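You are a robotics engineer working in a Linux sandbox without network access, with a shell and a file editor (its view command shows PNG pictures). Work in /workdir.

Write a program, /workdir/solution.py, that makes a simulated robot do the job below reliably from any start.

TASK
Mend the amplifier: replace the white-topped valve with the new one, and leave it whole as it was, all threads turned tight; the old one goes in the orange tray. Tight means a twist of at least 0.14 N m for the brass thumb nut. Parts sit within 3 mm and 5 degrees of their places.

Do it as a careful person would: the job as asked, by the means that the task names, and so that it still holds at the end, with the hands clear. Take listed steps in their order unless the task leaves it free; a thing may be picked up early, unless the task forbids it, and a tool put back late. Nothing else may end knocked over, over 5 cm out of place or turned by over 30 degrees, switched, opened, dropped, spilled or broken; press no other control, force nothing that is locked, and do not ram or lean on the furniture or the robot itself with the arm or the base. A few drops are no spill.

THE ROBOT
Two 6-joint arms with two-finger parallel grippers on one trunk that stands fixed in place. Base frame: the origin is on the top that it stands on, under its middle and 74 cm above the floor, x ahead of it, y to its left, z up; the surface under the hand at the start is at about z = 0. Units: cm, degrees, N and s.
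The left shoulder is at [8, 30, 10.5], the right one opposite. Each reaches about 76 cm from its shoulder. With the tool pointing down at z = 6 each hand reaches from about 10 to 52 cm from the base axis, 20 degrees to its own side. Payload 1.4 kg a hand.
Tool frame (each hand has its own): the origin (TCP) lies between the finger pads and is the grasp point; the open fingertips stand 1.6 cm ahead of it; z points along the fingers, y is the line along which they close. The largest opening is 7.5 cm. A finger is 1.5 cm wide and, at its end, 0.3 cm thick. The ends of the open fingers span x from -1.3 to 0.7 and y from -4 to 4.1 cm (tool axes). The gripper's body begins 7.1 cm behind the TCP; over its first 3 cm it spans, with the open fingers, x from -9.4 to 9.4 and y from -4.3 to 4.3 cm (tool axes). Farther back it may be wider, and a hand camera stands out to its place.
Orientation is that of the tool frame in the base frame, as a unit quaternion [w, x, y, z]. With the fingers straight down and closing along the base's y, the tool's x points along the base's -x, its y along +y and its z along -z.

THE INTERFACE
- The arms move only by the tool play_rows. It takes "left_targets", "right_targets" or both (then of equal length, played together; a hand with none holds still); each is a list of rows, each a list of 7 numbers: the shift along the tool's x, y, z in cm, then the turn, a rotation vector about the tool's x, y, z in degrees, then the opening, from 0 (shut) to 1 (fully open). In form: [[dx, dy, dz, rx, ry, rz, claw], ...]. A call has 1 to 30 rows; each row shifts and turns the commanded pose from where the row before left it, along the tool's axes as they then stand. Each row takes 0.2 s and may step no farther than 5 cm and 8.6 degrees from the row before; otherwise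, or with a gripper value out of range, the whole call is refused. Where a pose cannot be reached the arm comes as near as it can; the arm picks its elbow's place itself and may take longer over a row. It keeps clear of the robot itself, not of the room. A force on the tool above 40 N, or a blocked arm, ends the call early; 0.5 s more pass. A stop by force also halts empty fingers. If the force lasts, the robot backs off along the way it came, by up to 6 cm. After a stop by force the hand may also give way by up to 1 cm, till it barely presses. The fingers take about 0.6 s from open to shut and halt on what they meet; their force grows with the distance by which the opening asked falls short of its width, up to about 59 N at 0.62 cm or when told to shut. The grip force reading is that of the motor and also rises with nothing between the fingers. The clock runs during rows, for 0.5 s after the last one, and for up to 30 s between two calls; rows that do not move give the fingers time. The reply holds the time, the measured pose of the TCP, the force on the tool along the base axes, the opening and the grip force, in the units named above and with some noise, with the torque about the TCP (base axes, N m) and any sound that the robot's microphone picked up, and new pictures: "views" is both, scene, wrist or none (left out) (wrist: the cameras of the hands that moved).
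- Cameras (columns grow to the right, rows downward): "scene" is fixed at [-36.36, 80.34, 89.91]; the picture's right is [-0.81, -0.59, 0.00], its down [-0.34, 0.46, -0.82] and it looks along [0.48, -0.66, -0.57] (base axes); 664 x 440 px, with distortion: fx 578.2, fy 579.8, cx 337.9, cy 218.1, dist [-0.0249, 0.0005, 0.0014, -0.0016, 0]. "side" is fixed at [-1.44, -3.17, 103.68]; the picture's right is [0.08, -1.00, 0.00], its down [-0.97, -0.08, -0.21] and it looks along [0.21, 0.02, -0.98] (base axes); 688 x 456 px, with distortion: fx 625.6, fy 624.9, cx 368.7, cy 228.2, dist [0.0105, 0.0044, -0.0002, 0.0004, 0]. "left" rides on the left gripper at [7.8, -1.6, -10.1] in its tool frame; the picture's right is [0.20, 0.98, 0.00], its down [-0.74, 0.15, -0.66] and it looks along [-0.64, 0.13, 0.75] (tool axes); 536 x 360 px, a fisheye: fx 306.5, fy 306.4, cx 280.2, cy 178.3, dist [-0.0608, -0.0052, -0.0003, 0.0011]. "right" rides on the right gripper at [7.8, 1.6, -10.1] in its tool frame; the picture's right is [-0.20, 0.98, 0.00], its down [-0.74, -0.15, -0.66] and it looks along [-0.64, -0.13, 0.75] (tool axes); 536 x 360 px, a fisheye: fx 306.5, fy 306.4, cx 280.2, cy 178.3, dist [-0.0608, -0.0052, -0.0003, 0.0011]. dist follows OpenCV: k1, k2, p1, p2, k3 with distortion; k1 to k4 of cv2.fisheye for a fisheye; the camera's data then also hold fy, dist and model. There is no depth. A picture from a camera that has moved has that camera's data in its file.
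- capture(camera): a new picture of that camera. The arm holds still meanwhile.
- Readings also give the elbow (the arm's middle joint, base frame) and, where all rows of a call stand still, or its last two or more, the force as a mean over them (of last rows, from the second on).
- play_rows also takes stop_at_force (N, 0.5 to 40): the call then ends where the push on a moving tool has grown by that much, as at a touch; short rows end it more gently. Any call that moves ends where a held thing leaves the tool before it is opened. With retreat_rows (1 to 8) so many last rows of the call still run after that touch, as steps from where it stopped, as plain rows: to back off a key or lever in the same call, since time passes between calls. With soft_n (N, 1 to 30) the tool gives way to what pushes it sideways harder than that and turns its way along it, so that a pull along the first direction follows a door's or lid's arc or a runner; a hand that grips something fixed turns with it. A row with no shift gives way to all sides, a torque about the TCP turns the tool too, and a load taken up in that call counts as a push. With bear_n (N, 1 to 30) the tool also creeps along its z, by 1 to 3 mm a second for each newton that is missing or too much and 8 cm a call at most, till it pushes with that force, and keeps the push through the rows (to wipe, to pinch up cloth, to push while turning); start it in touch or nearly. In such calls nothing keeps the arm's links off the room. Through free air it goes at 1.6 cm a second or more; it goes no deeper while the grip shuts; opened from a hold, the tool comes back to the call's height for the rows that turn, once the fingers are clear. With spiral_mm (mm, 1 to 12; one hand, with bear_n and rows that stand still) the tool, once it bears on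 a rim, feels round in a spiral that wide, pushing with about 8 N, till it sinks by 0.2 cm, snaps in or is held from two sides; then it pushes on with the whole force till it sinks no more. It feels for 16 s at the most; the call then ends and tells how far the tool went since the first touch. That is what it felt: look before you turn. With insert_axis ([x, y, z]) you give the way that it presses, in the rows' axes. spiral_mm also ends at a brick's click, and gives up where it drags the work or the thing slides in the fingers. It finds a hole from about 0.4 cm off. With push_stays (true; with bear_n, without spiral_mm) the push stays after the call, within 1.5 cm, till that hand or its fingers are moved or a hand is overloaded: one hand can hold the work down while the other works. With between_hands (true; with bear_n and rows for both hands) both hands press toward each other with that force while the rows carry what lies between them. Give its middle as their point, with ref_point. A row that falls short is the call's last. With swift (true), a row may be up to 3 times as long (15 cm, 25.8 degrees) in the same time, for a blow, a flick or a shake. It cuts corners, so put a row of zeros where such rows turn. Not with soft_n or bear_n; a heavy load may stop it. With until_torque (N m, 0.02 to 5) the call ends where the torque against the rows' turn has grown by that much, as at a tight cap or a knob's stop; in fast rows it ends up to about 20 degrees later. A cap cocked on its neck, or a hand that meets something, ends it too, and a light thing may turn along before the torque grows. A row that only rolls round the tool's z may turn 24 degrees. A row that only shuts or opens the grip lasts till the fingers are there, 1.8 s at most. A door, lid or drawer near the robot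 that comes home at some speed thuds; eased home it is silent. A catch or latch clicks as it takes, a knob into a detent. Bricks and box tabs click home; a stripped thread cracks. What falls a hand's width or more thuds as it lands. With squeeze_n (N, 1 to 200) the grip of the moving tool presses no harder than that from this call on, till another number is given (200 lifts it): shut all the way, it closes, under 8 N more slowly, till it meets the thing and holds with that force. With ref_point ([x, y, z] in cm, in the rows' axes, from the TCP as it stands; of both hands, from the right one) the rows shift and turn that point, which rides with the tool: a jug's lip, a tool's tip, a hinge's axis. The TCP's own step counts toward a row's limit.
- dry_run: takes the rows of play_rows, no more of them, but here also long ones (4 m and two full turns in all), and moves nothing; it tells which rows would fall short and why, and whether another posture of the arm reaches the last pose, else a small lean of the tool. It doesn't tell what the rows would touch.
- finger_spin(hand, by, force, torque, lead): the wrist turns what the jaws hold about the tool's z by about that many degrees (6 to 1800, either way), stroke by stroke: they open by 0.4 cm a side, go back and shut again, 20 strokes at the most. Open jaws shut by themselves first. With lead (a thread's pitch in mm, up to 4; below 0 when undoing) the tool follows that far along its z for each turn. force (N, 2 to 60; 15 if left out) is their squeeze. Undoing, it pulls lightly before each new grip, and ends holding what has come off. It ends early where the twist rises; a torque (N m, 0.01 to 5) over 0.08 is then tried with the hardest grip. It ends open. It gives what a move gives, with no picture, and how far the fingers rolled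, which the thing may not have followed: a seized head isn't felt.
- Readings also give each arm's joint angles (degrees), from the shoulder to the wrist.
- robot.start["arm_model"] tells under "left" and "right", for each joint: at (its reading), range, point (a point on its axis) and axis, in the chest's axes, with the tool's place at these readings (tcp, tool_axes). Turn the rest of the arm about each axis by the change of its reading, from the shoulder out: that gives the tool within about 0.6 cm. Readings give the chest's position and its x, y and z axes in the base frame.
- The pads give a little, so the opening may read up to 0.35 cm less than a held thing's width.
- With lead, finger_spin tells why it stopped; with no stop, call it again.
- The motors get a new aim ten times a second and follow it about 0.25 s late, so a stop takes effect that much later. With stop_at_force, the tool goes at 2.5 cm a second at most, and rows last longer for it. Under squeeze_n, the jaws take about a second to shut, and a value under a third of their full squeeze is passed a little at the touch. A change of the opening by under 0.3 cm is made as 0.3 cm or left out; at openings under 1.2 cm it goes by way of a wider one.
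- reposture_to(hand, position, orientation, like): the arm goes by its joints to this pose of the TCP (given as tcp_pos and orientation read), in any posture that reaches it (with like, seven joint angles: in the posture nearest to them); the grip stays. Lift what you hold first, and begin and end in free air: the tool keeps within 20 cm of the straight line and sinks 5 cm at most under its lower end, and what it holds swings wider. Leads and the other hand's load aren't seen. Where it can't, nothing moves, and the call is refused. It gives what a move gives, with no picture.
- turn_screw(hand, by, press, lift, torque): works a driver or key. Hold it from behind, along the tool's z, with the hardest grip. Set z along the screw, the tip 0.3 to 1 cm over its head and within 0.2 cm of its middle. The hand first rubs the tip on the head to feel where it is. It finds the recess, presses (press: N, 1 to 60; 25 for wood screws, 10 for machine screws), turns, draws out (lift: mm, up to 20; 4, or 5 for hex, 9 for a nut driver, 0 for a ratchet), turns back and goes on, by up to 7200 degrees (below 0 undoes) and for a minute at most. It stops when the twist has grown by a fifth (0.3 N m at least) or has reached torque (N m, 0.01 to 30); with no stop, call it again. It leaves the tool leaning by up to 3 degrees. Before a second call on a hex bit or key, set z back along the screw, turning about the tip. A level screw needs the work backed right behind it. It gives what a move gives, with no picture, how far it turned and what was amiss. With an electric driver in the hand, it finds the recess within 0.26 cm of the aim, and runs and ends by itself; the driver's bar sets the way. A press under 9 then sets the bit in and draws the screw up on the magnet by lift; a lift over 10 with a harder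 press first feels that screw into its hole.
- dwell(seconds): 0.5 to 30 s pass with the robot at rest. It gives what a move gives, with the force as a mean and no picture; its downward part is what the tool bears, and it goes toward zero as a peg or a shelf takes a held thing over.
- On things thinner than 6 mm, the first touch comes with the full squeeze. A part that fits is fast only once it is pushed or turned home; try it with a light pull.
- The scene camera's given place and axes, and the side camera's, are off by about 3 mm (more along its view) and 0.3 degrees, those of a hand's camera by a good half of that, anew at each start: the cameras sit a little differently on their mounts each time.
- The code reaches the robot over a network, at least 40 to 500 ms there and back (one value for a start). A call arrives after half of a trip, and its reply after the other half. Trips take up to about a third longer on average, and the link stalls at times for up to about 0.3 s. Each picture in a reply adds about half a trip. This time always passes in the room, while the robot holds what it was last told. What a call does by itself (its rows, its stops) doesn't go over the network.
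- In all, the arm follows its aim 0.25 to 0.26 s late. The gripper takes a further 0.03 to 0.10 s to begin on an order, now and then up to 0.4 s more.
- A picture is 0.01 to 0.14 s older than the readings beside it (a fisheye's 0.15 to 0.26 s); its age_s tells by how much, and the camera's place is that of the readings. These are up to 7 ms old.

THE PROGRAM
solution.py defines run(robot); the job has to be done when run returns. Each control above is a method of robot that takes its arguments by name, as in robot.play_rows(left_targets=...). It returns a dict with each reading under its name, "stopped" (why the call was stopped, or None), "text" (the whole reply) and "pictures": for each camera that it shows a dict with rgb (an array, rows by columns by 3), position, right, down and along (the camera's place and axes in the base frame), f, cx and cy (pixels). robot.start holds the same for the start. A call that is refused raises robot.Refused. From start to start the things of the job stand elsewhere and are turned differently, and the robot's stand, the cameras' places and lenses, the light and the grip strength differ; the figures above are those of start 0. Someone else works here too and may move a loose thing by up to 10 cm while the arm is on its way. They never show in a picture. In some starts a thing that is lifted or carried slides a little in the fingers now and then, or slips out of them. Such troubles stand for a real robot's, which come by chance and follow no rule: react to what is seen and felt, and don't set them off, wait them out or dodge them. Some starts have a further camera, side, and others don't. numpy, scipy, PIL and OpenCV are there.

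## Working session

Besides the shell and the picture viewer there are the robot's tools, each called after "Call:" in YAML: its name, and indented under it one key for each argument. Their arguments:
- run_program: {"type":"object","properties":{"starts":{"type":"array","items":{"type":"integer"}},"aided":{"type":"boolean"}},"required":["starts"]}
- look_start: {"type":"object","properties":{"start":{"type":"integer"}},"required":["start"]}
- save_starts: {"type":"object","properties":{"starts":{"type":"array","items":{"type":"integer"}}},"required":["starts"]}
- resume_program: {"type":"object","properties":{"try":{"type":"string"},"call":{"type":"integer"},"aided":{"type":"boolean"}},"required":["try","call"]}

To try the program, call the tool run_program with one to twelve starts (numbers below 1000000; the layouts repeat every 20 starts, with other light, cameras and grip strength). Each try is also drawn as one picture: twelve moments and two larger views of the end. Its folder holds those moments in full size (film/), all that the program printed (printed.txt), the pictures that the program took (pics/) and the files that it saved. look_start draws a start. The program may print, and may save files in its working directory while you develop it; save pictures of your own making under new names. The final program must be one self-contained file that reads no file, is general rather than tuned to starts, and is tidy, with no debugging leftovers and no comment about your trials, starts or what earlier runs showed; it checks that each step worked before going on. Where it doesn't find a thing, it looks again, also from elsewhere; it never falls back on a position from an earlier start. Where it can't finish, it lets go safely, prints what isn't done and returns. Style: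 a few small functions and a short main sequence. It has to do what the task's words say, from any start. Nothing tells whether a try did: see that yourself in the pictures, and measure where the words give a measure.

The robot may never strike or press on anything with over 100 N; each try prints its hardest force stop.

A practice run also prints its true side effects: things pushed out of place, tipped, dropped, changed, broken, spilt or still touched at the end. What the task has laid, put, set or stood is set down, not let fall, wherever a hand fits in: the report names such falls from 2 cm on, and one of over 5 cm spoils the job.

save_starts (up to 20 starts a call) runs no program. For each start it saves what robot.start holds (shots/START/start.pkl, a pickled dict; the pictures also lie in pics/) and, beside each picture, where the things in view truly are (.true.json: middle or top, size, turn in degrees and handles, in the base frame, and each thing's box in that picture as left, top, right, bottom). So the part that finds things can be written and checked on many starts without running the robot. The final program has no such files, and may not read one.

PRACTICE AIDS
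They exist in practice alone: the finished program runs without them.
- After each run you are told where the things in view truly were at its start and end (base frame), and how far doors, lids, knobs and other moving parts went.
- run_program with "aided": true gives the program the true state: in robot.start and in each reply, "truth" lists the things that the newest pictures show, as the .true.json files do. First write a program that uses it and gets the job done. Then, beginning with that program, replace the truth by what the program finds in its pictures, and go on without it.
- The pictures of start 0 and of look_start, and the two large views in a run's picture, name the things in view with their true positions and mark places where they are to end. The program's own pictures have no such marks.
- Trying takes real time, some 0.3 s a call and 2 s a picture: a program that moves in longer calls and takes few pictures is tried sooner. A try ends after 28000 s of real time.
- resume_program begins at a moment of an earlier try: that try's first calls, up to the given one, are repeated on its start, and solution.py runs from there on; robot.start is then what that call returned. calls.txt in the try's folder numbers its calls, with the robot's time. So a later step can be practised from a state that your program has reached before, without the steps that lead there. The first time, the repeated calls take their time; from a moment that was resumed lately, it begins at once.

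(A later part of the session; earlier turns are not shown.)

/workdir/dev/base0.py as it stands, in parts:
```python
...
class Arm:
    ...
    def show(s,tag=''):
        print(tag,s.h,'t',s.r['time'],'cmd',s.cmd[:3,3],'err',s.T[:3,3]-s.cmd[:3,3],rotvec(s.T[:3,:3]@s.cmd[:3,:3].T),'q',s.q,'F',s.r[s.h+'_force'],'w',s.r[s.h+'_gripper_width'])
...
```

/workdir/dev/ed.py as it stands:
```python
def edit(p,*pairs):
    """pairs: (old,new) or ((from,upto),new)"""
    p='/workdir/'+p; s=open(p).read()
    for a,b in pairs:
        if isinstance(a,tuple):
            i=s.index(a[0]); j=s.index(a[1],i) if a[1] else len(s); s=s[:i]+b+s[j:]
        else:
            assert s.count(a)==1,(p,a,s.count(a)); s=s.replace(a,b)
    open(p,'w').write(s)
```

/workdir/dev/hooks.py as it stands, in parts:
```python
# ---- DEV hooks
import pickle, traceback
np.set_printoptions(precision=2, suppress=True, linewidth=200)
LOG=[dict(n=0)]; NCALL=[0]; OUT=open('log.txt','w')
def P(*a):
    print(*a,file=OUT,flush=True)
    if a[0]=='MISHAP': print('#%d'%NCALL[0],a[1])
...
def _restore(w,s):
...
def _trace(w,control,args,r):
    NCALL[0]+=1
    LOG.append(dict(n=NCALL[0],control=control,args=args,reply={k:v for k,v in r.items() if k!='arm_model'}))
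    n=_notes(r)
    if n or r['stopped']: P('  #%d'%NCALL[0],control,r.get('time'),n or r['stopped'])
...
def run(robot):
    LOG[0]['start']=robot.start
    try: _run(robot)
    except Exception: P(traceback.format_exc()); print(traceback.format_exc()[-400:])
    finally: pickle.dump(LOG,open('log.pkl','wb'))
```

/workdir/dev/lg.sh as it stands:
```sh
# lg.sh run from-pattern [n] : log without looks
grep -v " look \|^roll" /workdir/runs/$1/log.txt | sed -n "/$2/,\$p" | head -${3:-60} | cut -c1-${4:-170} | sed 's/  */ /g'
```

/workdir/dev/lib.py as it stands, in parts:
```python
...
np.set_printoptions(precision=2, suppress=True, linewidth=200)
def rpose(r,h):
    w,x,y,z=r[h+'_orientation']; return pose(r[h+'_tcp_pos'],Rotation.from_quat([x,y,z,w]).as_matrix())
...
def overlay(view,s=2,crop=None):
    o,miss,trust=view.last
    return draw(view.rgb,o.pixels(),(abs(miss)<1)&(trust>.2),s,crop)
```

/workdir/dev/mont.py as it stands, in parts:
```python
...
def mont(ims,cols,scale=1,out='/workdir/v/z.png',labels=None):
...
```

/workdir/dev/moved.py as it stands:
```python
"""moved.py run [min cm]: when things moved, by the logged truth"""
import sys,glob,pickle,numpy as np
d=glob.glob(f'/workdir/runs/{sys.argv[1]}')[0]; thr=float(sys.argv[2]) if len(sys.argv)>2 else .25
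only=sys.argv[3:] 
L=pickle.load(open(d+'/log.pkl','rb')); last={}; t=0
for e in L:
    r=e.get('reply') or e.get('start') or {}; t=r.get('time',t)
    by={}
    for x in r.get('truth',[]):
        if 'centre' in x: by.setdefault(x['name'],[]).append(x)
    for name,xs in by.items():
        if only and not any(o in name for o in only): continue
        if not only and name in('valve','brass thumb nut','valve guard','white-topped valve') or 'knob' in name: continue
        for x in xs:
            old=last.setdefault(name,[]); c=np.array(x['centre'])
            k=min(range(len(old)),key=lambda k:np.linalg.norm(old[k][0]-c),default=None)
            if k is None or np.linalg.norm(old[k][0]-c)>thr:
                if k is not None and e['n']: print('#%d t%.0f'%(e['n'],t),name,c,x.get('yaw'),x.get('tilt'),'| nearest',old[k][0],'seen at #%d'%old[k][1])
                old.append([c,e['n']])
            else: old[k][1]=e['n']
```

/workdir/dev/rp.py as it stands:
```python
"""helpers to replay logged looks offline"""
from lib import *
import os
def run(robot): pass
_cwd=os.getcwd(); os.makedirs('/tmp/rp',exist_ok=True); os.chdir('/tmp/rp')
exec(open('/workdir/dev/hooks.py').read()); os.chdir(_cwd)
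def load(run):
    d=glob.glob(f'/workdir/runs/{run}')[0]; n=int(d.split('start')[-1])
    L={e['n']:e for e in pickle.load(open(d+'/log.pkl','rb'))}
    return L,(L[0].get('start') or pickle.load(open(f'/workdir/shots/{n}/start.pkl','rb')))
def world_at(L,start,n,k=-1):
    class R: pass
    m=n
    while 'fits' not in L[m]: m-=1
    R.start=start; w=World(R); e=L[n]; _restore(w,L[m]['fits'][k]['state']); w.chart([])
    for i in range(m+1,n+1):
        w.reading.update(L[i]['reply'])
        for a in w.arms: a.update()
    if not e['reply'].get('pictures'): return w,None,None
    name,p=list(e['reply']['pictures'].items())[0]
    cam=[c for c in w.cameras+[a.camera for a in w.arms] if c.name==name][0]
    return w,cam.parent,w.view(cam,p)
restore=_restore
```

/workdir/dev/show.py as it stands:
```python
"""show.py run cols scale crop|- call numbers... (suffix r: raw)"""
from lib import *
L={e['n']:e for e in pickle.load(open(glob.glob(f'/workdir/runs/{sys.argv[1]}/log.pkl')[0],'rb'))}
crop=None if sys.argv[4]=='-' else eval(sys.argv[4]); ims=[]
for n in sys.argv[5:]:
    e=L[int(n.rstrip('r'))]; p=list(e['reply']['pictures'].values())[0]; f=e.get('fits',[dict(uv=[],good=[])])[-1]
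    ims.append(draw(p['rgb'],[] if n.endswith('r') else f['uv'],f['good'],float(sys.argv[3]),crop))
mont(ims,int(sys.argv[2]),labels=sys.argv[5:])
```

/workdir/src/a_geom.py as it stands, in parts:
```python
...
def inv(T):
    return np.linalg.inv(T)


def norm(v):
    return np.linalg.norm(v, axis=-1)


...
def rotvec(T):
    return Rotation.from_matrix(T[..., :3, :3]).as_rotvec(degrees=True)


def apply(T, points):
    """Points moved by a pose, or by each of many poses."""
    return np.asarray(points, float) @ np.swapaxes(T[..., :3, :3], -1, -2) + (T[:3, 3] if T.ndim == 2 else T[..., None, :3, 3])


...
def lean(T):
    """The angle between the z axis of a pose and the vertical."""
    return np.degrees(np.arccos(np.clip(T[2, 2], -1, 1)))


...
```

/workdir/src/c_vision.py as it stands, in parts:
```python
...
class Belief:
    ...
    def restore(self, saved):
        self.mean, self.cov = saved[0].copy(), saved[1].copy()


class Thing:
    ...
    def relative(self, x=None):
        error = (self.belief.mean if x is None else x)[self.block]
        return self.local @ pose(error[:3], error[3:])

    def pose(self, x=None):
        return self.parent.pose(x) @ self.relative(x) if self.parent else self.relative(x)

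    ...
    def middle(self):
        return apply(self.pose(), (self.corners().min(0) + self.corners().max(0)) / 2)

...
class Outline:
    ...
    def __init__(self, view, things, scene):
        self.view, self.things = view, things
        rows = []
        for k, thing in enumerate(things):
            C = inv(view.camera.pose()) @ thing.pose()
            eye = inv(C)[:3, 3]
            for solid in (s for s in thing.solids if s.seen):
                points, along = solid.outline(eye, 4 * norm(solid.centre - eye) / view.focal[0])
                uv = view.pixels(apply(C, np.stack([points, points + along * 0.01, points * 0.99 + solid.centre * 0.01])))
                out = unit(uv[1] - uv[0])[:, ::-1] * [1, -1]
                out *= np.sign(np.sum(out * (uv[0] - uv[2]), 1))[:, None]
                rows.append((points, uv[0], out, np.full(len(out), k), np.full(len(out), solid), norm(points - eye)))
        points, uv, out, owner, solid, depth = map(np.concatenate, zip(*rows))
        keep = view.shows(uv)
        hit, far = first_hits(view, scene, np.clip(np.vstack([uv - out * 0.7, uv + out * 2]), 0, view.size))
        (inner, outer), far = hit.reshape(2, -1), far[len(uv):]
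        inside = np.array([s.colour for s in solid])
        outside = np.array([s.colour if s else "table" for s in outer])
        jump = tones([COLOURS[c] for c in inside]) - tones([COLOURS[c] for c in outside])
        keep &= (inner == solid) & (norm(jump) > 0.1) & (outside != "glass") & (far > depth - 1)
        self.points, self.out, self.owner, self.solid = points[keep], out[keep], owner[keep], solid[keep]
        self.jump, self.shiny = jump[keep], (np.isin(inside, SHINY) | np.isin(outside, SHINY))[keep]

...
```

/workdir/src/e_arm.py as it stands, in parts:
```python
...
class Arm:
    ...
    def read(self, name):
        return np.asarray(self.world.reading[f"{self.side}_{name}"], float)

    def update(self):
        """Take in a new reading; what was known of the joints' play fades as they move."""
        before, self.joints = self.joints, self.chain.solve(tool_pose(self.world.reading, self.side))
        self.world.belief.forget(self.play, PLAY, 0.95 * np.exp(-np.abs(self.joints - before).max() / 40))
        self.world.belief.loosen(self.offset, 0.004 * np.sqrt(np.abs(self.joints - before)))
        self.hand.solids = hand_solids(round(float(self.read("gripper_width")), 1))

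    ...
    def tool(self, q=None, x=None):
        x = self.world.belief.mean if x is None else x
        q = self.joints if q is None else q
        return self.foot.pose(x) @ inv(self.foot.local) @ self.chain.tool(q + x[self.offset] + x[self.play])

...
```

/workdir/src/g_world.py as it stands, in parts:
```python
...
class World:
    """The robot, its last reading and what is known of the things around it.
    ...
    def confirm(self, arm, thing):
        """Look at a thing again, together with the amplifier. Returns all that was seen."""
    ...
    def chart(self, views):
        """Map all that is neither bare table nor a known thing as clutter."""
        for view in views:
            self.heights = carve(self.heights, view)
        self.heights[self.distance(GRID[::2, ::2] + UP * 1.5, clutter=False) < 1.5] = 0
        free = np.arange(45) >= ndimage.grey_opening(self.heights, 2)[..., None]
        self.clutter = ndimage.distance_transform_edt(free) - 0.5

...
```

View /workdir/v/z.png

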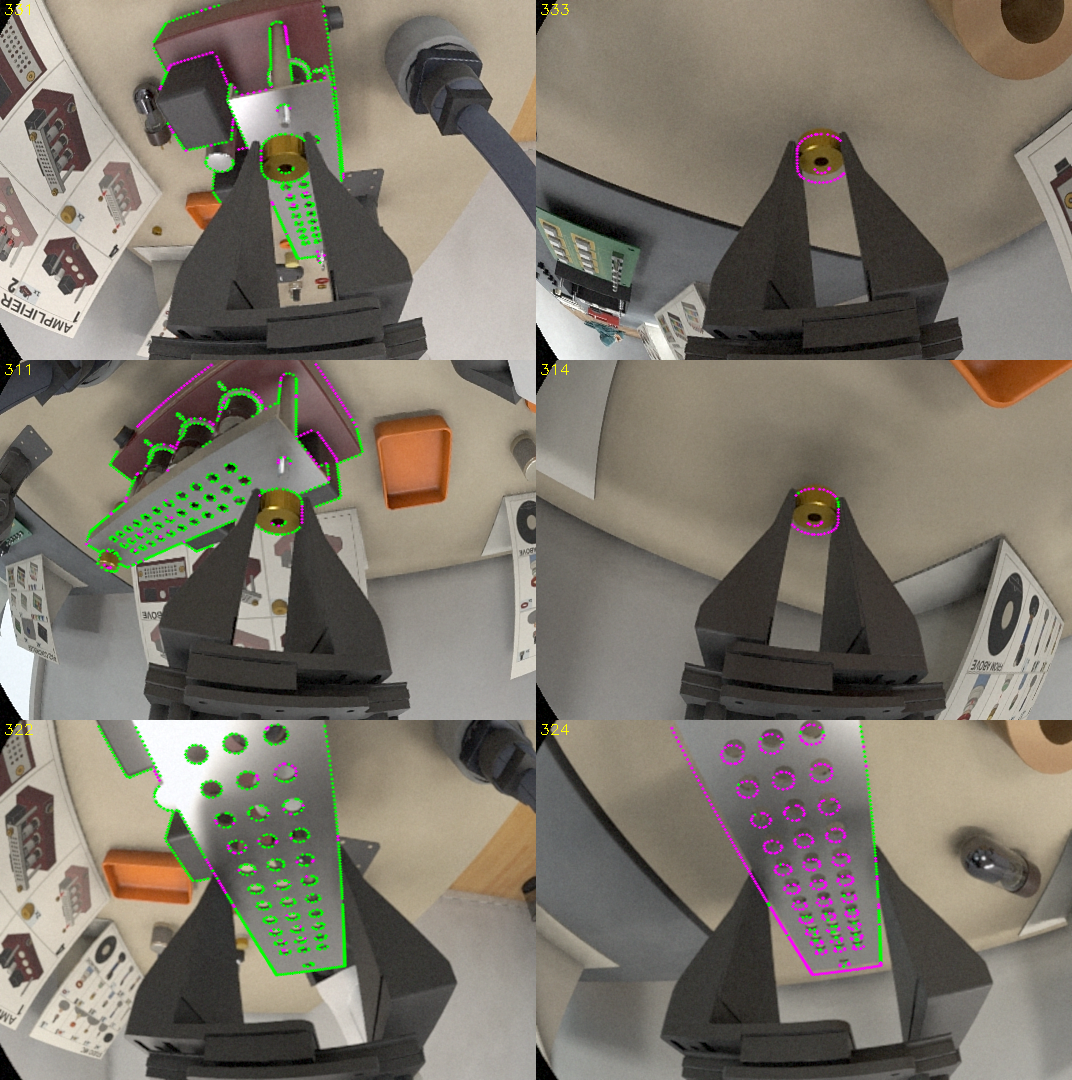

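```bash
cd /workdir; ls runs/019_start6/pics | sed -n '1,14p'; grep -n capture runs/019_start6/calls.txt | head -5; ls runs/019_start6/pics | tail -3; grep -c capture runs/019_start6/calls.txt; cat dev/inhand.py; cat dev/build.py; free -g | head -2
```

```text
000_left.json
000_left.png
000_right.json
000_right.png
000_scene.json
000_scene.png
000_side.json
000_side.png
007_scene.json
007_scene.png
008_side.json
008_side.png
009_scene.json
009_scene.png
5:5 11.6 s capture
6:6 12.2 s capture
7:7 12.8 s capture
8:8 13.6 s capture
10:10 19.4 s capture
376_right.png
378_right.json
378_right.png
102
"""inhand.py run index-of-thing truthname zoff: estimated minus true height of a thing at each look"""
from rp import *
L,st=load(sys.argv[1]); name,zo=sys.argv[3],float(sys.argv[4]); lo,hi=(int(x) for x in sys.argv[5:7])
class R: start=st
w=World(R)
for n,e in L.items():
  for i in eval(sys.argv[2]):
    if lo<=n<=hi and 'fits' in e and i in e['fits'][0]['things']:
        out=[]
        for f in e['fits']:
            if i not in f['things']: continue
            restore(w,f['state']); t=w.things[i]; c=apply(t.pose(),UP*zo)
            tr=[np.array(x['centre']) for x in e['reply'].get('truth',[]) if x['name']==name]
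            if tr: out.append('%s dz %.2f (%.2f)'%(t.relative()[:3,3] if t.parent in w.arms else '',(c-min(tr,key=lambda p:norm(p-c)))[2],f['res'][f['things'].index(i)][0]))
        print(n,' | '.join(out))
"""build.py [experiment.py] [checkpoint.pkl] | build.py final"""
import sys,glob,base64,zlib,pickle
a=sys.argv[1:]
src=''.join(open(f).read() for f in sorted(glob.glob('/workdir/src/[a-z]_*.py')))
if a==['final']:
    src=''.join(l for l in src.splitlines(True) if '# DEV' not in l).rstrip()+'\n'
else:
    for x in a:
        if x.endswith('.py'): src+=open(x).read()+'\n'
        else: src+='CKPT=%r\n'%base64.b64encode(zlib.compress(open(x,'rb').read())); print('resume at call',pickle.load(open(x,'rb'))['n'])
    src+=open('/workdir/dev/hooks.py').read()
compile(src,'s','exec'); open('/workdir/solution.py','w').write(src)
               total        used        free      shared  buff/cache   available
Mem:               3           0           3           0           0           3
```

```bash
cd /workdir/dev; python3 - <<'E'
from ed import edit
edit('dev/hooks.py',
("""    LOG.append(dict(n=NCALL[0],control=control,args=args,reply={k:v for k,v in r.items() if k!='arm_model'}))
""","""    _flush()
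    LOG.append(dict(n=NCALL[0],control=control,args=args,cpu=time.process_time(),reply={k:v if k!='pictures' else {c:dict(p,rgb=None) for c,p in v.items()} for k,v in r.items() if k!='arm_model'}))
"""),
("import pickle, traceback\n","import pickle, traceback, time, resource\n"),
("def P(*a):","PK=open('log.pkl','wb')\ndef _flush():\n    pickle.dump(LOG.pop(),PK); PK.flush()\ndef P(*a):"),
("finally: pickle.dump(LOG,open('log.pkl','wb'))","finally: _flush(); P('cpu %.0f s, memory %.0f MB'%(time.process_time(),resource.getrusage(0).ru_maxrss/1000))"),
)
edit('src/c_vision.py',("self.view, self.things = view, things","self.view, self.things = view, list(things)"))
edit('dev/lib.py',("def rpose(","""class Pic(dict):
    def __getitem__(s,k):
        v=dict.__getitem__(s,k)
        return cv2.imread(v)[:,:,::-1] if k=='rgb' and isinstance(v,str) else v
def entries(run):
    d=glob.glob(f'/workdir/runs/{run}')[0]; f=open(d+'/log.pkl','rb'); L=[]
    try:
        while 1: L.append(pickle.load(f))
    except (EOFError,pickle.UnpicklingError): pass
    if isinstance(L[0],list): return L[0]
    pics=iter(sorted((p for p in glob.glob(d+'/pics/*.png') if '/000_' not in p),key=lambda p:int(p.split('/')[-1].split('_')[0])))
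    for e in L[1:]:
        for c,p in (e['reply'].get('pictures') or {}).items():
            e['reply']['pictures'][c]=Pic(p,rgb=next(pics,None))
    return L
def rpose("""))
edit('dev/rp.py',("L={e['n']:e for e in pickle.load(open(d+'/log.pkl','rb'))}","L={e['n']:e for e in entries(run)}"))
edit('dev/show.py',("pickle.load(open(glob.glob(f'/workdir/runs/{sys.argv[1]}/log.pkl')[0],'rb'))","entries(sys.argv[1])"))
edit('dev/moved.py',("L=pickle.load(open(d+'/log.pkl','rb'))","from lib import entries\nL=entries(sys.argv[1])"))
E
cat > slid.py <<'E'
"""slid.py run: true position of the held thing in the (estimated) tool frame at each look"""
from rp import *
for run in sys.argv[1:]:
    L,st=load(run)
    class R: start=st
    w=World(R); last=None
    names={'thumb nut':'brass thumb nut','guard':'valve guard','valve':'white-topped valve','new valve':'new valve'}
    for n,e in L.items():
        if 'fits' not in e: continue
        restore(w,e['fits'][-1]['state'])
        held=[a for a in w.arms if a.held]
        if not held: last=None
        for a in held[:1]:
            t=a.held; tr=[x for x in e['reply'].get('truth',[]) if x['name']==names[t.name] and 'centre' in x]
            if not tr: continue
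            x=min(tr,key=lambda x:norm(x['centre']-a.tool()[:3,3])); c=apply(inv(a.tool()),x['centre'])
            if last is None or norm(c-last)>.2: print(run[4:],n,a.side[0],t.name,c,'tilt',x.get('tilt'),'est',apply(inv(a.tool()),t.middle()),'lean %.0f'%lean(t.pose()),'w',a.read('gripper_width'),'' if last is None else 'MOVED %s'%(c-last))
            last=c
E
python3 slid.py 019_start6 019_start9 019_start12 019_start4 019_start3 019_start7 019_start1
```

```text
start6 233 l thumb nut [-0.47 -0.11  1.2 ] tilt 1 est [-0.18 -0.    1.11] lean 2 w 2.0 
start6 235 l thumb nut [-0.28 -0.24  1.19] tilt 1 est [-0.16 -0.    1.18] lean 1 w 1.98 MOVED [ 0.19 -0.13 -0.01]
start6 331 r thumb nut [-0.13 -0.21  1.13] tilt 0 est [-0.29  0.03  1.12] lean 1 w 1.99 
start6 333 r thumb nut [-0.46  0.06  1.61] tilt 1 est [-0.29  0.03  1.12] lean 0 w 1.98 MOVED [-0.32  0.28  0.48]
start9 311 l thumb nut [ 0.14 -0.59  1.08] tilt 1 est [-0.14  0.01  1.2 ] lean 2 w 1.98 
start9 314 l thumb nut [ 0.58 -0.46  1.2 ] tilt 0 est [-0.1   0.01  1.16] lean 0 w 1.98 MOVED [0.44 0.13 0.12]
start12 191 l thumb nut [-0.73  0.09  1.4 ] tilt 0 est [-0.26 -0.03  1.3 ] lean 1 w 2.02 
start12 194 l thumb nut [ 0.16 -0.28  1.28] tilt 1 est [-0.24 -0.    1.29] lean 2 w 2.02 MOVED [ 0.88 -0.37 -0.12]
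start12 302 r thumb nut [-0.03 -0.45  1.14] tilt 0 est [-0.28  0.    1.22] lean 1 w 2.02 
start12 304 r thumb nut [ 0.26 -0.22  1.15] tilt 0 est [-0.3   0.    1.26] lean 1 w 2.02 MOVED [0.29 0.23 0.01]
start12 322 r guard [ 0.06 -0.49  1.16] tilt 1 est [-0.21  0.01  1.18] lean 0 w 5.18 
start12 324 r guard [-0.56  0.12  1.67] tilt 0 est [-0.21  0.    1.18] lean 0 w 5.18 MOVED [-0.63  0.61  0.51]
start4 157 l thumb nut [-0.08 -0.14  1.24] tilt 0 est [-0.23 -0.02  1.22] lean 3 w 1.98 
start4 287 r thumb nut [-0.15  0.35  1.12] tilt 0 est [-0.22 -0.    1.1 ] lean 1 w 1.98 
start4 308 r guard [-0.15  0.35  1.27] tilt 0 est [-0.14  0.    1.23] lean 1 w 5.17 
start4 311 r guard [ 0.05 -0.24  1.34] tilt 0 est [-0.13  0.01  1.21] lean 0 w 5.17 MOVED [ 0.2  -0.59  0.07]
start4 350 l valve [ 0.69 -0.43  3.57] tilt 7 est [ 0.48 -0.12  3.52] lean 9 w 2.77 
start4 353 l valve [0.31 0.02 3.26] tilt 62 est [ 0.46 -0.11  3.49] lean 63 w 2.77 MOVED [-0.39  0.44 -0.31]
start3 205 l thumb nut [-0.33  0.33  1.16] tilt 0 est [-0.13  0.01  1.11] lean 0 w 1.98 
start3 340 r thumb nut [-0.28 -0.17  1.33] tilt 0 est [-0.22  0.    1.34] lean 1 w 1.98 
start3 342 r thumb nut [-0.02 -0.2   1.18] tilt 0 est [-0.17  0.01  1.27] lean 1 w 1.98 MOVED [ 0.27 -0.04 -0.15]
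start3 358 r guard [-0.41 -0.2   1.12] tilt 0 est [-0.22  0.01  1.03] lean 0 w 5.18 
start3 361 r guard [-0.48  0.1   1.14] tilt 1 est [-0.22  0.01  1.03] lean 0 w 5.18 MOVED [-0.08  0.3   0.01]
start3 388 r valve [ 0.24 -0.26  3.41] tilt 0 est [0.51 0.06 3.26] lean 1 w 2.82 
start3 390 r valve [0.52 0.   3.85] tilt 62 est [0.46 0.01 3.48] lean 62 w 2.82 MOVED [0.28 0.26 0.44]
start3 481 r guard [-0.54  0.14  1.48] tilt 1 est [-0.16  0.01  1.33] lean 1 w 5.18 
start3 484 r guard [-0.2  -0.31  1.35] tilt 1 est [-0.16  0.01  1.33] lean 1 w 5.18 MOVED [ 0.34 -0.45 -0.14]
start3 527 l thumb nut [-0.11  0.38  1.2 ] tilt 1 est [-0.11  0.    1.19] lean 1 w 1.98 
start7 139 l thumb nut [-0.03  0.22  1.  ] tilt 0 est [-0.39  0.01  1.06] lean 2 w 2.03 
start7 261 r thumb nut [-0.46  0.32  1.34] tilt 0 est [-0.14  0.    1.27] lean 1 w 1.99 
start7 263 r thumb nut [0.3  0.34 1.1 ] tilt 1 est [-0.13  0.01  1.26] lean 0 w 1.99 MOVED [ 0.77  0.02 -0.24]
start7 280 r guard [-0.53  0.35  1.17] tilt 0 est [-0.13  0.02  1.05] lean 0 w 5.18 
start7 310 r valve [0.38 0.32 3.44] tilt 1 est [0.64 0.02 3.42] lean 1 w 2.76 
start7 313 r valve [ 0.42 -0.16  3.46] tilt 60 est [0.62 0.01 3.44] lean 61 w 2.76 MOVED [ 0.04 -0.48  0.02]
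start1 178 l thumb nut [-0.28  0.22  1.18] tilt 1 est [-0.25 -0.01  1.16] lean 2 w 1.99 
start1 180 l thumb nut [-0.19 -0.02  1.14] tilt 1 est [-0.28 -0.01  1.2 ] lean 1 w 1.99 MOVED [ 0.09 -0.24 -0.05]
start1 297 r thumb nut [0.   0.3  1.07] tilt 0 est [-0.08  0.    1.15] lean 1 w 1.98 
start1 317 l guard [-0.02  0.06  1.13] tilt 0 est [-0.2  -0.01  1.18] lean 0 w 5.19 
start1 347 r valve [ 0.4  -0.02  3.38] tilt 0 est [0.63 0.01 3.39] lean 1 w 2.75 
start1 349 r valve [ 0.28 -0.02  3.59] tilt 62 est [0.66 0.01 3.23] lean 62 w 2.75 MOVED [-0.12  0.    0.21]
start1 438 l guard [-0.21 -0.02  1.15] tilt 0 est [-0.22 -0.01  1.13] lean 0 w 5.19 
start1 441 l guard [0.36 0.1  1.37] tilt 0 est [ 0.1  -0.01  1.42] lean 0 w 5.19 MOVED [0.57 0.13 0.21]
start1 472 l thumb nut [-0.11  0.12  1.24] tilt 0 est [-0.08 -0.01  1.28] lean 1 w 1.99 
start1 474 l thumb nut [0.09 0.1  1.18] tilt 0 est [-0.09  0.    1.29] lean 1 w 1.99 MOVED [ 0.2  -0.02 -0.06]
```

```bash
cd /workdir/dev; cat >> rp.py <<'E'
def before(L,st,n):
    """the world just before the fits of look n, with a robot that replays that look"""
    m=n-1
    while 'fits' not in L[m]: m-=1
    class R: start=st
    w=World(R); _restore(w,L[m]['fits'][-1]['state']); w.chart([])
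    for i in range(m+1,n):
        w.reading.update(L[i]['reply'])
        for a in w.arms: a.update()
    R.capture=lambda camera: L[n]['reply']; R.Refused=KeyError
    def note(w,view,things,sh,ln):
        w.lastview=view; print('   ',' '.join('%s %.2f/%d'%(t.name.split()[-1][:5],*x) for t,*x in zip(things,sh,ln) if x[1]))
    World.note=note; World.trace=lambda *a:None
    return w,[a for a in w.arms if a.side==L[n]['args']['camera']][0]
E
cat > t1.py <<'E'
from rp import *
ims=[]
for run,n in (('019_start6',333),('019_start9',314),('019_start12',324),('019_start1',441)):
    L,st=load(run); w,arm=before(L,st,n); t=arm.held; A=t.relative()
    w.confirm(arm,t); print(run,(t.relative()-A)[:3,3],rotvec(t.relative()@inv(A)),'down',-arm.tool()[2,:3]); ims.append(overlay(w.lastview,2,(180,60,380,260)))
mont(ims,4)
E
python3 t1.py; bash lg.sh 019_start3 "put_nut_on 0" 100 150 | grep -v "^stroke"
```

```text
    nut 0.00/44
    
    nut 0.71/42
019_start6 [ 0.08 -0.    0.42] [ 0.1   1.74 -0.02] down [ 0.23 -0.    0.97]
    nut 0.12/43
    
    nut 0.82/40
019_start9 [ 0.02 -0.01  0.31] [ 0.07  0.04 -0.02] down [ 0.29 -0.01  0.96]
    guard 0.21/653
    
    guard 0.90/632
019_start12 [0.11 0.   0.34] [ 0.14 -0.08  0.09] down [0.26 0.   0.97]
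    ampli 0.95/78 guard 0.20/618
    ampli 0.94/78
    ampli 0.93/80 guard 0.91/588
019_start1 [0.31 0.   0.29] [ 0.12 -0.16  0.01] down [0.17 0.   0.99]
===== put_nut_on 0 t 927.4 call 514
direct thumb nut -2.80 left [-0.34 -0.34 1.85] tilt 17 [11.01 13.9 15.4 ] lean 0
direct thumb nut -1.02 left [-0.33 -0.32 1.85] tilt 17 [11.01 13.9 15.4 ] lean 0
 misfit [ 0.07 -0.04 -0.01] [ 0.01 0.01 -0.3 ] [-2.8 0.5 -0.8]
 misfit [ 0.04 -0.02 -0.02] [ 0.05 -0.12 -0.05] [-1.7 -2.2 1.4]
 misfit [ 0.05 0.05 -0.02] [ 0.18 -0.31 0.18] [-1.2 -3. 5.4]
 lowered thumb nut 0 -0.02
 misfit [ 0.05 0.05 -0.02] [ 0.09 -0.29 0.18] [-1.2 -3. 5.4]
 misfit [-0. 0. 0.] [-0. 0. -0.] [-0.7 1.9 -3.3]
 twist 0.05 [-0.08 -0.05 0.09]
 twist 0.00 [-0.04 0.05 0.09]
 twist -0.02 [ 0.22 -0.07 0.06]
 twist -0.02 [ 0.23 -0.09 0.08]
 twist 0.08 [-0.1 0.13 0.14]
 twist 0.04 [-0.03 0.28 0.09]
 twist 0.02 [ 0.26 -0.13 0.09]
 twist 0.08 [0.04 0.12 0.08]
 twist 0.08 [0.06 0.07 0.06]
 twist 0.05 [ 0.16 -0.1 0.02]
 twist 0.03 [0.29 0.03 0.08]
 twist 0.06 [-0.1 0.15 0.12]
 twist 0.06 [ 0.02 -0.15 0.04]
 twist 0.03 [-0.03 0.19 0.1 ]
 twist -0.01 [ 0.24 -0.02 0.02]
 twist -0.02 [ 0.18 -0.11 0.12]
 twist 0.06 [-0.08 -0.09 0.12]
 twist 0.04 [ 0.26 -0.09 0.06]
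 twist 0.07 [ 0.22 -0.08 0.04]
 twist 0.06 [-0.06 0.17 0.13]
 twist 0.21 [ 0.18 -0.02 0.19]
 twist 0.19 [-0.08 -0.07 0.29]
 twist 0.26 [0.05 0.02 0.34]
 twist 0.27 [ 0.22 -0.07 0.28]
===== put_nut_on 0 t 1264.4 call 724
direct thumb nut -2.44 right [-0.3 -0.3 1.88] tilt 13 [14.56 -5.2 15.4 ] lean 0
MISHAP the thumb nut is not where it was [('put_nut_on', 1622), ('bring', 1343), ('pick', 1310), ('reach', 1273), ('confirm', 985)]
===== put_nut_on 1 t 1274.7 call 729
candidates amplifier [(0.49, 15.5, 5.0, 280), (0.39, 18.0, 4.0, 50), (0.38, 18.5, 5.5, 140), (0.37, 45.5, -47.5, 160)]
recognise amplifier [0.52]
candidates thumb nut [(0.6, 18.5, -28.5, 0), (0.47, 17.0, 38.0, 0), (0.35, 23.5, 45.0, 0), (0.34, 23.0, 37.5, 0)]
recognise thumb nut [0.53, 0.5, 0.29, 0.48, 0.57, 0.41, 0.22, 0.47, 0.5, 0.36]
direct thumb nut -inf left [0.35 0. 1.91] tilt 9 [14.46 -5.2 15.4 ] lean 0
handover -inf []
direct thumb nut -1.35 right [-1.02 0. 0.91] tilt 81 [ 23.38 -31.36 1.03] lean 90
Traceback (most recent call last):
 File "solution.py", line 1759, in run
 try: _run(robot)
 ~~~~^^^^^^^
 File "solution.py", line 1701, in run
 mend(world)
 ~~~~^^^^^^^
 File "solution.py", line 1687, in mend
 persist(world, put_nut_on, nut)
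 ~~~~~~~^^^^^^^^^^^^^^^^^^^^^^^^
 File "solution.py", line 1670, in persist
 return step(world, *things)
 File "solution.py", line 1622, in put_nut_on
 arm, goal = bring(world, nut, world.amplifier.pose() @ seat @ [turned(yaw) for yaw in AROUND], UPRIGHT_GRIPS, steep)
 ~~~~~^^^^^^^^^^^^^^^^^^^^^^^^^^^^^^^^^^^^^^^^^^^^^^^^^^^^^^^^^^^^^^^^^^^^^^^^^^^^^^^^^^^^^^^^^^^^^^^^^^^
 File "solution.py", line 1353, in bring
 park(world, thing, goals[0, :3, 3])
 ~~~~^^^^^^^^^^^^^^^^^^^^^^^^^^^^^^^
 File "solution.py", line 1384, in park
 arm, place = bring(world, thing, places[gap(places) > 1.5][:700], thing.grips, liking, may_turn=False)
 ~~~~~^^^^^^^^^^^^^^^^^^^^^^^^^^^^^^^^^^^^^^^^^^^^^^^^^^^^^^^^^^^^^^^^^^^^^^^^^^^^^^^^^^^^
 File "solution.py", line 1343, in bring
 pick(arm, thing, grip)
 ~~~~^^^^^^^^^^^^^^^^^^
 File "solution.py", line 1310, in pick
 reach(arm, thing, grip, UP * thing.lift)
 ~~~~~^^^^^^^^^^^^^^^^^^^^^^^^^^^^^^^^^^^
 File "solution.py", line 1273, in reach
 arm.world.confirm(arm, thing)
 ~~~~~~~~~~~~~~~~~^^^^^^^^^^^^
 File "solution.py", line 978, in confirm
 seen = self.match(view, self.assembly() + [thing])
```

```bash
cd /workdir/dev; sed -i 's/grep -v " look \\|^roll"/grep -v " look \\|^roll\\|^  File\\|^    [ a-z_~^]*[~^(]"/' lg.sh; cat lg.sh; python3 moved.py 019_start3 1 nut | tail -8; grep "#72[5-9]\|#73\|#74" ../runs/019_start3/log.txt | cut -c1-150 | sed 's/[a-z]* 0.00\/0 //g' | head -30; python3 show.py 019_start3 2 1 - 726 729 742 745
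```

```text
# lg.sh run from-pattern [n] : log without looks
grep -v " look \|^roll\|^  File\|^    [ a-z_~^]*[~^(]" /workdir/runs/$1/log.txt | sed -n "/$2/,\$p" | head -${3:-60} | cut -c1-${4:-170} | sed 's/  */ /g'
#203 t389 brass thumb nut [11.6 14.1 17.3] 11.0 0 | nearest [11.3 14.  15.5] seen at #202
#206 t398 brass thumb nut [21.2 26.7  2.5] -26.0 0 | nearest [11.3 14.  15.5] seen at #202
#209 t401 brass thumb nut [21.1 26.7  1.3] -26.0 0 | nearest [21.2 26.7  2.5] seen at #208
#338 t640 brass thumb nut [14.9 -5.1 17.3] 139.0 0 | nearest [14.8 -5.1 15.5] seen at #337
#341 t647 brass thumb nut [ 19.4 -20.8   2.7] 169.0 0 | nearest [14.8 -5.1 15.5] seen at #337
#343 t649 brass thumb nut [ 19.3 -20.9   1.3] 169.0 1 | nearest [ 19.4 -20.8   2.7] seen at #342
#728 t1275 brass thumb nut [ 18.8 -28.5   0.8] 166.0 0 | nearest [ 19.3 -20.9   1.3] seen at #727
  #729 look ri ampli 0.37/38 nut 0.00/51
  #729 look ri ampli 0.37/38 valve 0.00/0
  #729 look ri valve 0.00/0
  #729 look ri ampli 0.37/38 nut 0.00/51
  #729 look ri ampli 0.37/38 valve 0.00/0
  #729 look ri valve 0.00/0
  #736 look sc ampli 0.54/299
  #737 look sc ampli 0.93/155 guard 0.94/242 nut 0.64/11 valve 0.60/10 valve 0.56/9 valve 0.50/10
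  #738 look si ampli 0.81/77 guard 0.87/206 valve 0.67/3 valve 0.00/2
  #741 look le ampli 0.68/123 guard 0.91/209 valve 0.80/5 valve 0.00/0
  #742 look le nut 0.69/26
  #745 look ri nut 0.35/52
```

View /workdir/v/z.png

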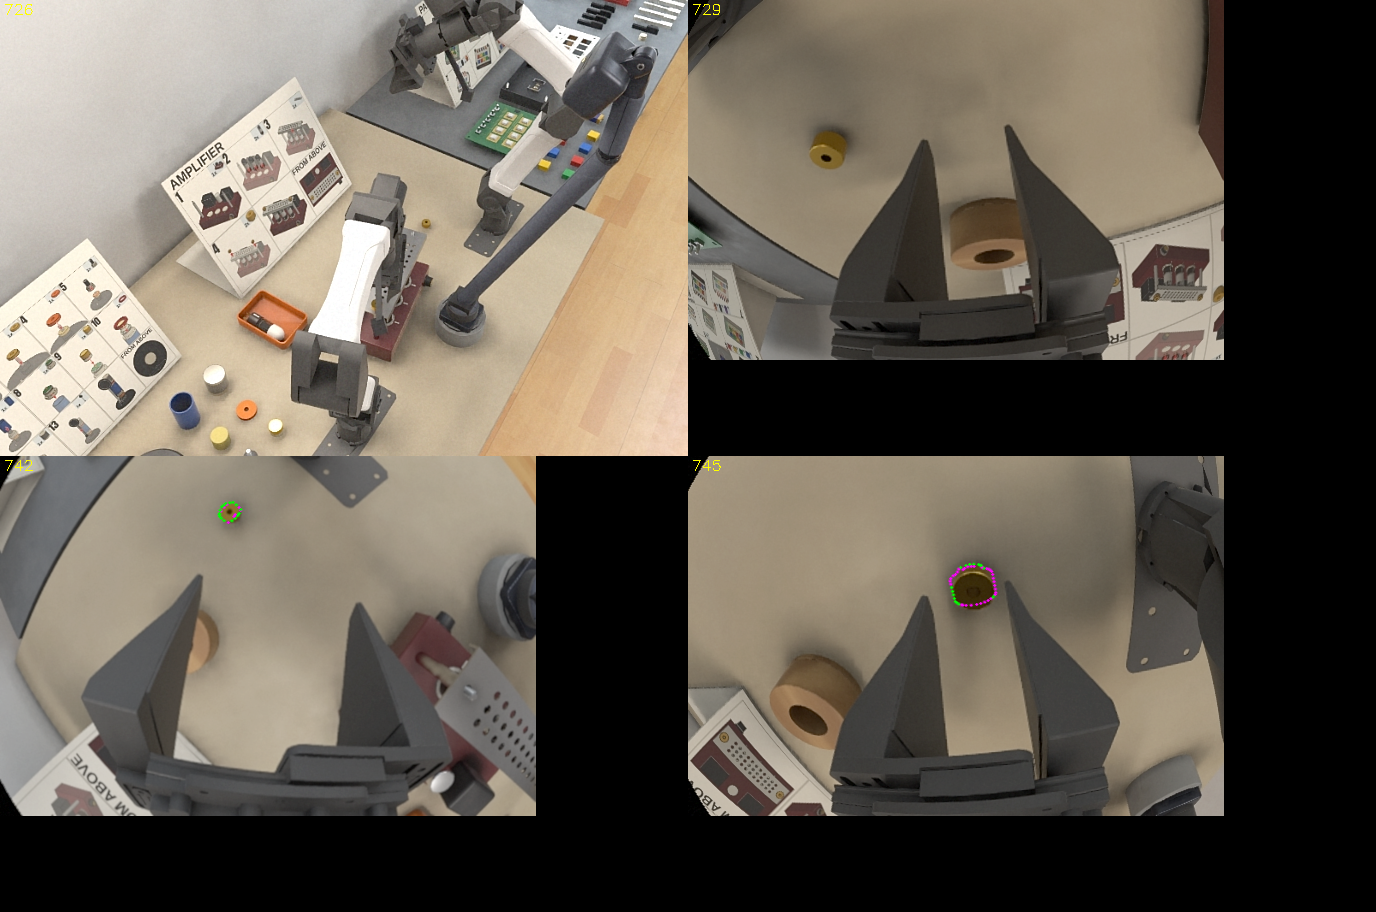

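```bash
cd /workdir/dev; bash lg.sh 019_start1 "put_nut_on 0" 22 200; echo ------; bash lg.sh 019_start7 "plug_in 0" 14 220; echo ...; bash lg.sh 019_start7 "put_guard_on 0" 16 220; python3 moved.py 019_start7 1 guard | tail -2
```

```text
===== put_nut_on 0 t 766.1 call 458
direct thumb nut -2.44 left [ 0.36 -0.21 1.88] tilt 13 [14.79 11.39 15.4 ] lean 0
direct thumb nut -0.81 left [ 0.31 -0.19 1.94] tilt 13 [14.79 11.39 15.4 ] lean 0
 misfit [-0. -0.04 -0.12] [-0.03 -0.38 -0.04] [-0.4 0.3 -2. ]
 misfit [-0.01 0.01 -0.05] [-1.03 -1.84 -0.07] [ 2. -2.7 4.5]
 lowered thumb nut 0 -0.05
 misfit [-0.02 0.03 -0.06] [-0.84 -2.07 0.01] [ 2. -2.7 4.5]
 misfit [-0. 0.01 0. ] [-0. -0. 0.] [-1.2 1.6 -3.1]
MISHAP the left arm does not reach [('put_nut_on', 1626), ('tighten', 1542), ('come_to_nut', 1472), ('reach', 1274), ('settle', 747), ('slide', 741)]
===== put_nut_on 1 t 807.5 call 491
candidates amplifier [(0.5, 21.5, 4.0, 300), (0.36, 24.0, 5.0, 170), (0.36, 51.0, -47.5, 180), (0.35, 46.5, 7.0, 270)]
recognise amplifier [0.43]
MISHAP the left arm does not reach [('put_nut_on', 1626), ('tighten', 1542), ('come_to_nut', 1472), ('reach', 1274), ('settle', 747), ('slide', 741)]
===== put_nut_on 2 t 831.2 call 502
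candidates amplifier [(0.5, 21.5, 4.0, 300), (0.36, 24.0, 5.0, 170), (0.36, 46.5, 7.0, 270), (0.36, 51.0, -47.5, 180)]
recognise amplifier [0.45]
MISHAP the left arm does not reach [('put_nut_on', 1626), ('tighten', 1542), ('come_to_nut', 1472), ('reach', 1274), ('settle', 747), ('slide', 741)]
===== put_nut_on 3 t 856.2 call 514
candidates amplifier [(0.5, 21.5, 4.0, 300), (0.36, 46.5, 7.0, 270), (0.36, 51.0, -47.5, 180), (0.36, 24.0, 5.0, 170)]
recognise amplifier [0.46]
MISHAP the left arm does not reach [('put_nut_on', 1626), ('tighten', 1542), ('come_to_nut', 1472), ('reach', 1274), ('settle', 747), ('slide', 741)]
===== put_nut_on 4 t 881.6 call 526
------
===== plug_in 0 t 630.0 call 322
direct new valve -inf left [ 0.26 -0.26 8.25] tilt 10 [23.05 -3.82 4. ] lean 0
handover -2.771939420287212 ('right', 'tilt 75 cam 1.0', array([37.22, -9.71, 15.65]), array([-0.67, 0.25, 0.7 ]), 'tilt 10 yaw -0')
direct new valve -inf left [0.26 0.91 3.38] tilt 75 [23.05 -3.82 4. ] lean 0
handover -1.958025760245361 ('right', 'tilt 75 cam 1.0', array([38. , 1.17, 15.63]), array([-0.64, 0.2 , 0.74]), 'tilt 10 yaw -0')
 #343 play_rows 681.3 ['stopped in row 6 (right hand): the held thing left the tool; the commanded pose is now the measured one']
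MISHAP the right arm was stopped on its way [('plug_in', 1600), ('bring', 1349), ('hand_over', 1322), ('travel', 725)]
===== plug_in 1 t 681.3 call 343
candidates amplifier [(0.55, 26.0, -4.5, 260), (0.43, 34.5, -6.0, 80), (0.38, 28.0, -5.5, 30), (0.38, 57.5, -26.5, 310)]
recognise amplifier [0.69]
candidates new valve [(0.35, 46.0, -4.5, 290), (0.29, 5.5, -31.0, 200), (0.29, 5.5, -27.5, 160), (0.29, 56.5, 29.0, 330)]
recognise new valve [0.74, 0.39]
direct new valve -inf left [ 0.26 -0.26 8.25] tilt 10 [22.98 -3.82 4. ] lean 0
handover -3.346014547228989 ('right', 'tilt 90 cam 1.0', array([ 35.2 , -13.03, 23.25]), array([-0.72, 0.38, 0.58]), 'tilt 10 yaw -0')
...
===== put_guard_on 0 t 1045.3 call 692
direct guard -1.49 right [0.37 0. 0.53] tilt 10 [22.9 -3.79 14.8 ] lean 0
MISHAP the guard is not where it was [('put_guard_on', 1613), ('bring', 1343), ('pick', 1310), ('reach', 1273), ('confirm', 985)]
===== put_guard_on 1 t 1056.9 call 697
candidates amplifier [(0.53, 26.0, -5.0, 260), (0.43, 34.5, -6.0, 80), (0.42, 21.0, -8.5, 300), (0.39, 28.0, -5.5, 30)]
recognise amplifier [0.59]
candidates guard [(0.78, 16.5, 25.0, 240), (0.77, 16.5, 23.5, 60), (0.61, 55.0, -22.5, 280), (0.58, 57.0, 27.5, 0)]
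recognise guard [0.95]
direct guard -inf left [0.02 0. 0.6 ] tilt 10 [22.95 -3.81 14.8 ] lean 0
handover -inf []
direct guard -inf left [0.02 0. 0.6 ] tilt 10 [ 33.96 -33.32 1.4 ] lean 0
handover -inf []
MISHAP no way to bring the guard to its place [('put_guard_on', 1613), ('bring', 1353), ('park', 1384), ('bring', 1356)]
===== put_guard_on 2 t 1084.3 call 714
candidates amplifier [(0.53, 26.0, -4.5, 260), (0.43, 34.5, -6.0, 80), (0.42, 21.0, -8.5, 300), (0.39, 29.5, -9.5, 350)]
recognise amplifier [0.6]
#283 t569 valve guard [15.5 14.4  1.1] -121.0 0 | nearest [15.5 14.6  3.8] seen at #282
#696 t1057 valve guard [16.  24.   0.7] -121.0 0 | nearest [15.5 14.4  1.1] seen at #695
```

```bash
cd /workdir/dev; cat > calls.py <<'E'
"""calls.py run lo hi [truthname]"""
from rp import *
L,st=load(sys.argv[1])
for n in range(int(sys.argv[2]),int(sys.argv[3])+1):
    e=L[n]; r=e['reply']; a=e['args']; s=a.get('hand') or a.get('camera') or ('left' if 'left_targets' in a else 'right'); rows=a.get(s+'_targets',[])
    if s in('scene','side'): print(n,s); continue
    print(n,'%.1f'%r['time'],e['control'][:4],s[0],len(rows) or '',r.get(s+'_tcp_pos'),'w',r.get(s+'_gripper_width'),'g',r.get(s+'_grasp_force'),'F',r.get(s+'_force'),[(x['centre'],x['yaw'],x['tilt']) for x in r.get('truth',[]) if x['name'] in sys.argv[4:] and 'centre' in x] if e['control']=='capture' else '')
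E
python3 calls.py 019_start7 336 346 "new valve"; python3 moved.py 019_start7 1 "new valve" | head -4; python3 show.py 019_start7 2 1 - 338 342
```

```text
336 670.1 play r 1 [41.05, -8.44, 6.2] w 4.23 g 0.0 F [5.7, 2.7, 1.3] 
337 672.0 play r 6 [40.9, -8.55, 3.1] w 4.23 g 0.0 F [-2.0, -0.6, 3.7] Traceback (most recent call last):
  File "/workdir/dev/calls.py", line 7, in <module>
    print(n,'%.1f'%r['time'],e['control'][:4],s[0],len(rows) or '',r.get(s+'_tcp_pos'),'w',r.get(s+'_gripper_width'),'g',r.get(s+'_grasp_force'),'F',r.get(s+'_force'),[(x['centre'],x['yaw'],x['tilt']) for x in r.get('truth',[]) if x['name'] in sys.argv[4:] and 'centre' in x] if e['control']=='capture' else '')
                   ~^^^^^^^^
KeyError: 'time'
```

```bash
cd /workdir/dev; cat > calls.py <<'E'
"""calls.py run lo hi [truthname]"""
from rp import *
L,st=load(sys.argv[1])
for n in range(int(sys.argv[2]),int(sys.argv[3])+1):
    e=L[n]; r=e['reply']; a=e['args']; s=a.get('hand') or a.get('camera') or ('left' if 'left_targets' in a else 'right'); rows=a.get(s+'_targets',[])
    tr=[(x['centre'],x['yaw'],x['tilt']) for x in r.get('truth',[]) if x['name'] in sys.argv[4:] and 'centre' in x] or ''
    if e['control']=='capture': print(n,'look',s); continue
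    print(n,r['time'],s[0],len(rows),r.get(s+'_tcp_pos'),'w',r.get(s+'_gripper_width'),'g',r.get(s+'_grasp_force'),'F',r.get(s+'_force'),tr)
E
python3 calls.py 019_start7 338 346 "new valve"; python3 show.py 019_start7 2 1 - 338 342
```

```text
338 look right
339 673.4 r 2 [41.03, -8.58, 2.63] w 4.23 g 0.0 F [4.1, 1.8, 2.3] 
340 675.0 r 1 [40.98, -8.54, 2.55] w 2.9 g 21.5 F [1.1, 0.3, 2.8] 
341 677.5 r 9 [41.12, -8.65, 5.57] w 2.9 g 22.0 F [-5.5, -2.3, -3.5] 
342 look right
343 681.3 r 30 [43.96, -7.99, 14.96] w 1.01 g 0.0 F [4.0, 1.5, 2.6] 
344 682.2 r 1 [43.91, -7.93, 14.96] w 0.0 g 30.6 F [-0.7, 0.3, 0.1] 
345 683.3 r 1 [43.92, -7.94, 14.96] w 4.27 g 0.0 F [1.5, -0.3, 0.0] 
346 684.1 r 0 [43.93, -7.96, 14.96] w 4.27 g 0.0 F [0.4, 0.0, 0.1] 
```

```bash
cd /workdir/dev
cat > t1.py <<'E'
from rp import *
L,st=load('019_start4'); last=None
for n,e in L.items():
    for x in (e.get('reply') or st).get('truth',[]):
        if x['name']=='valve amplifier' and 'centre' in x and (x['centre'],x['yaw'])!=last: last=(x['centre'],x['yaw']); print(n,last,x['tilt'])
ims=[]
for n in (382,384):
    w,arm=before(L,st,n); t=w.new; A=t.relative()
    try: w.confirm(arm,t)
    except Failed as e: print(e)
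    print((t.relative()-A)[:3,3],rotvec(t.relative()@inv(A))); ims.append(overlay(w.lastview,1.3))
mont(ims,2)
E
python3 t1.py
```

```text
0 ([17.7, -6.2, 8.0], -83.0) 0
342 ([17.7, -6.2, 8.0], -84.0) 0
344 ([17.6, -6.1, 8.1], -85.0) 0
345 ([17.5, -6.0, 8.1], -85.0) 1
346 ([17.5, -5.9, 8.2], -86.0) 1
348 ([17.4, -5.7, 8.3], -87.0) 3
349 ([17.0, -5.8, 8.0], -87.0) 0
    ampli 0.30/37 valve 0.62/81
    valve 0.63/81
    ampli 0.30/37 valve 0.58/81
    valve 0.62/82
[ 0.  0. -0.] [-0.12  0.04  0.1 ]
    valve 0.49/51
    valve 0.64/56
[ 0.06 -0.27 -0.29] [-0.72  2.25 -5.43]
```

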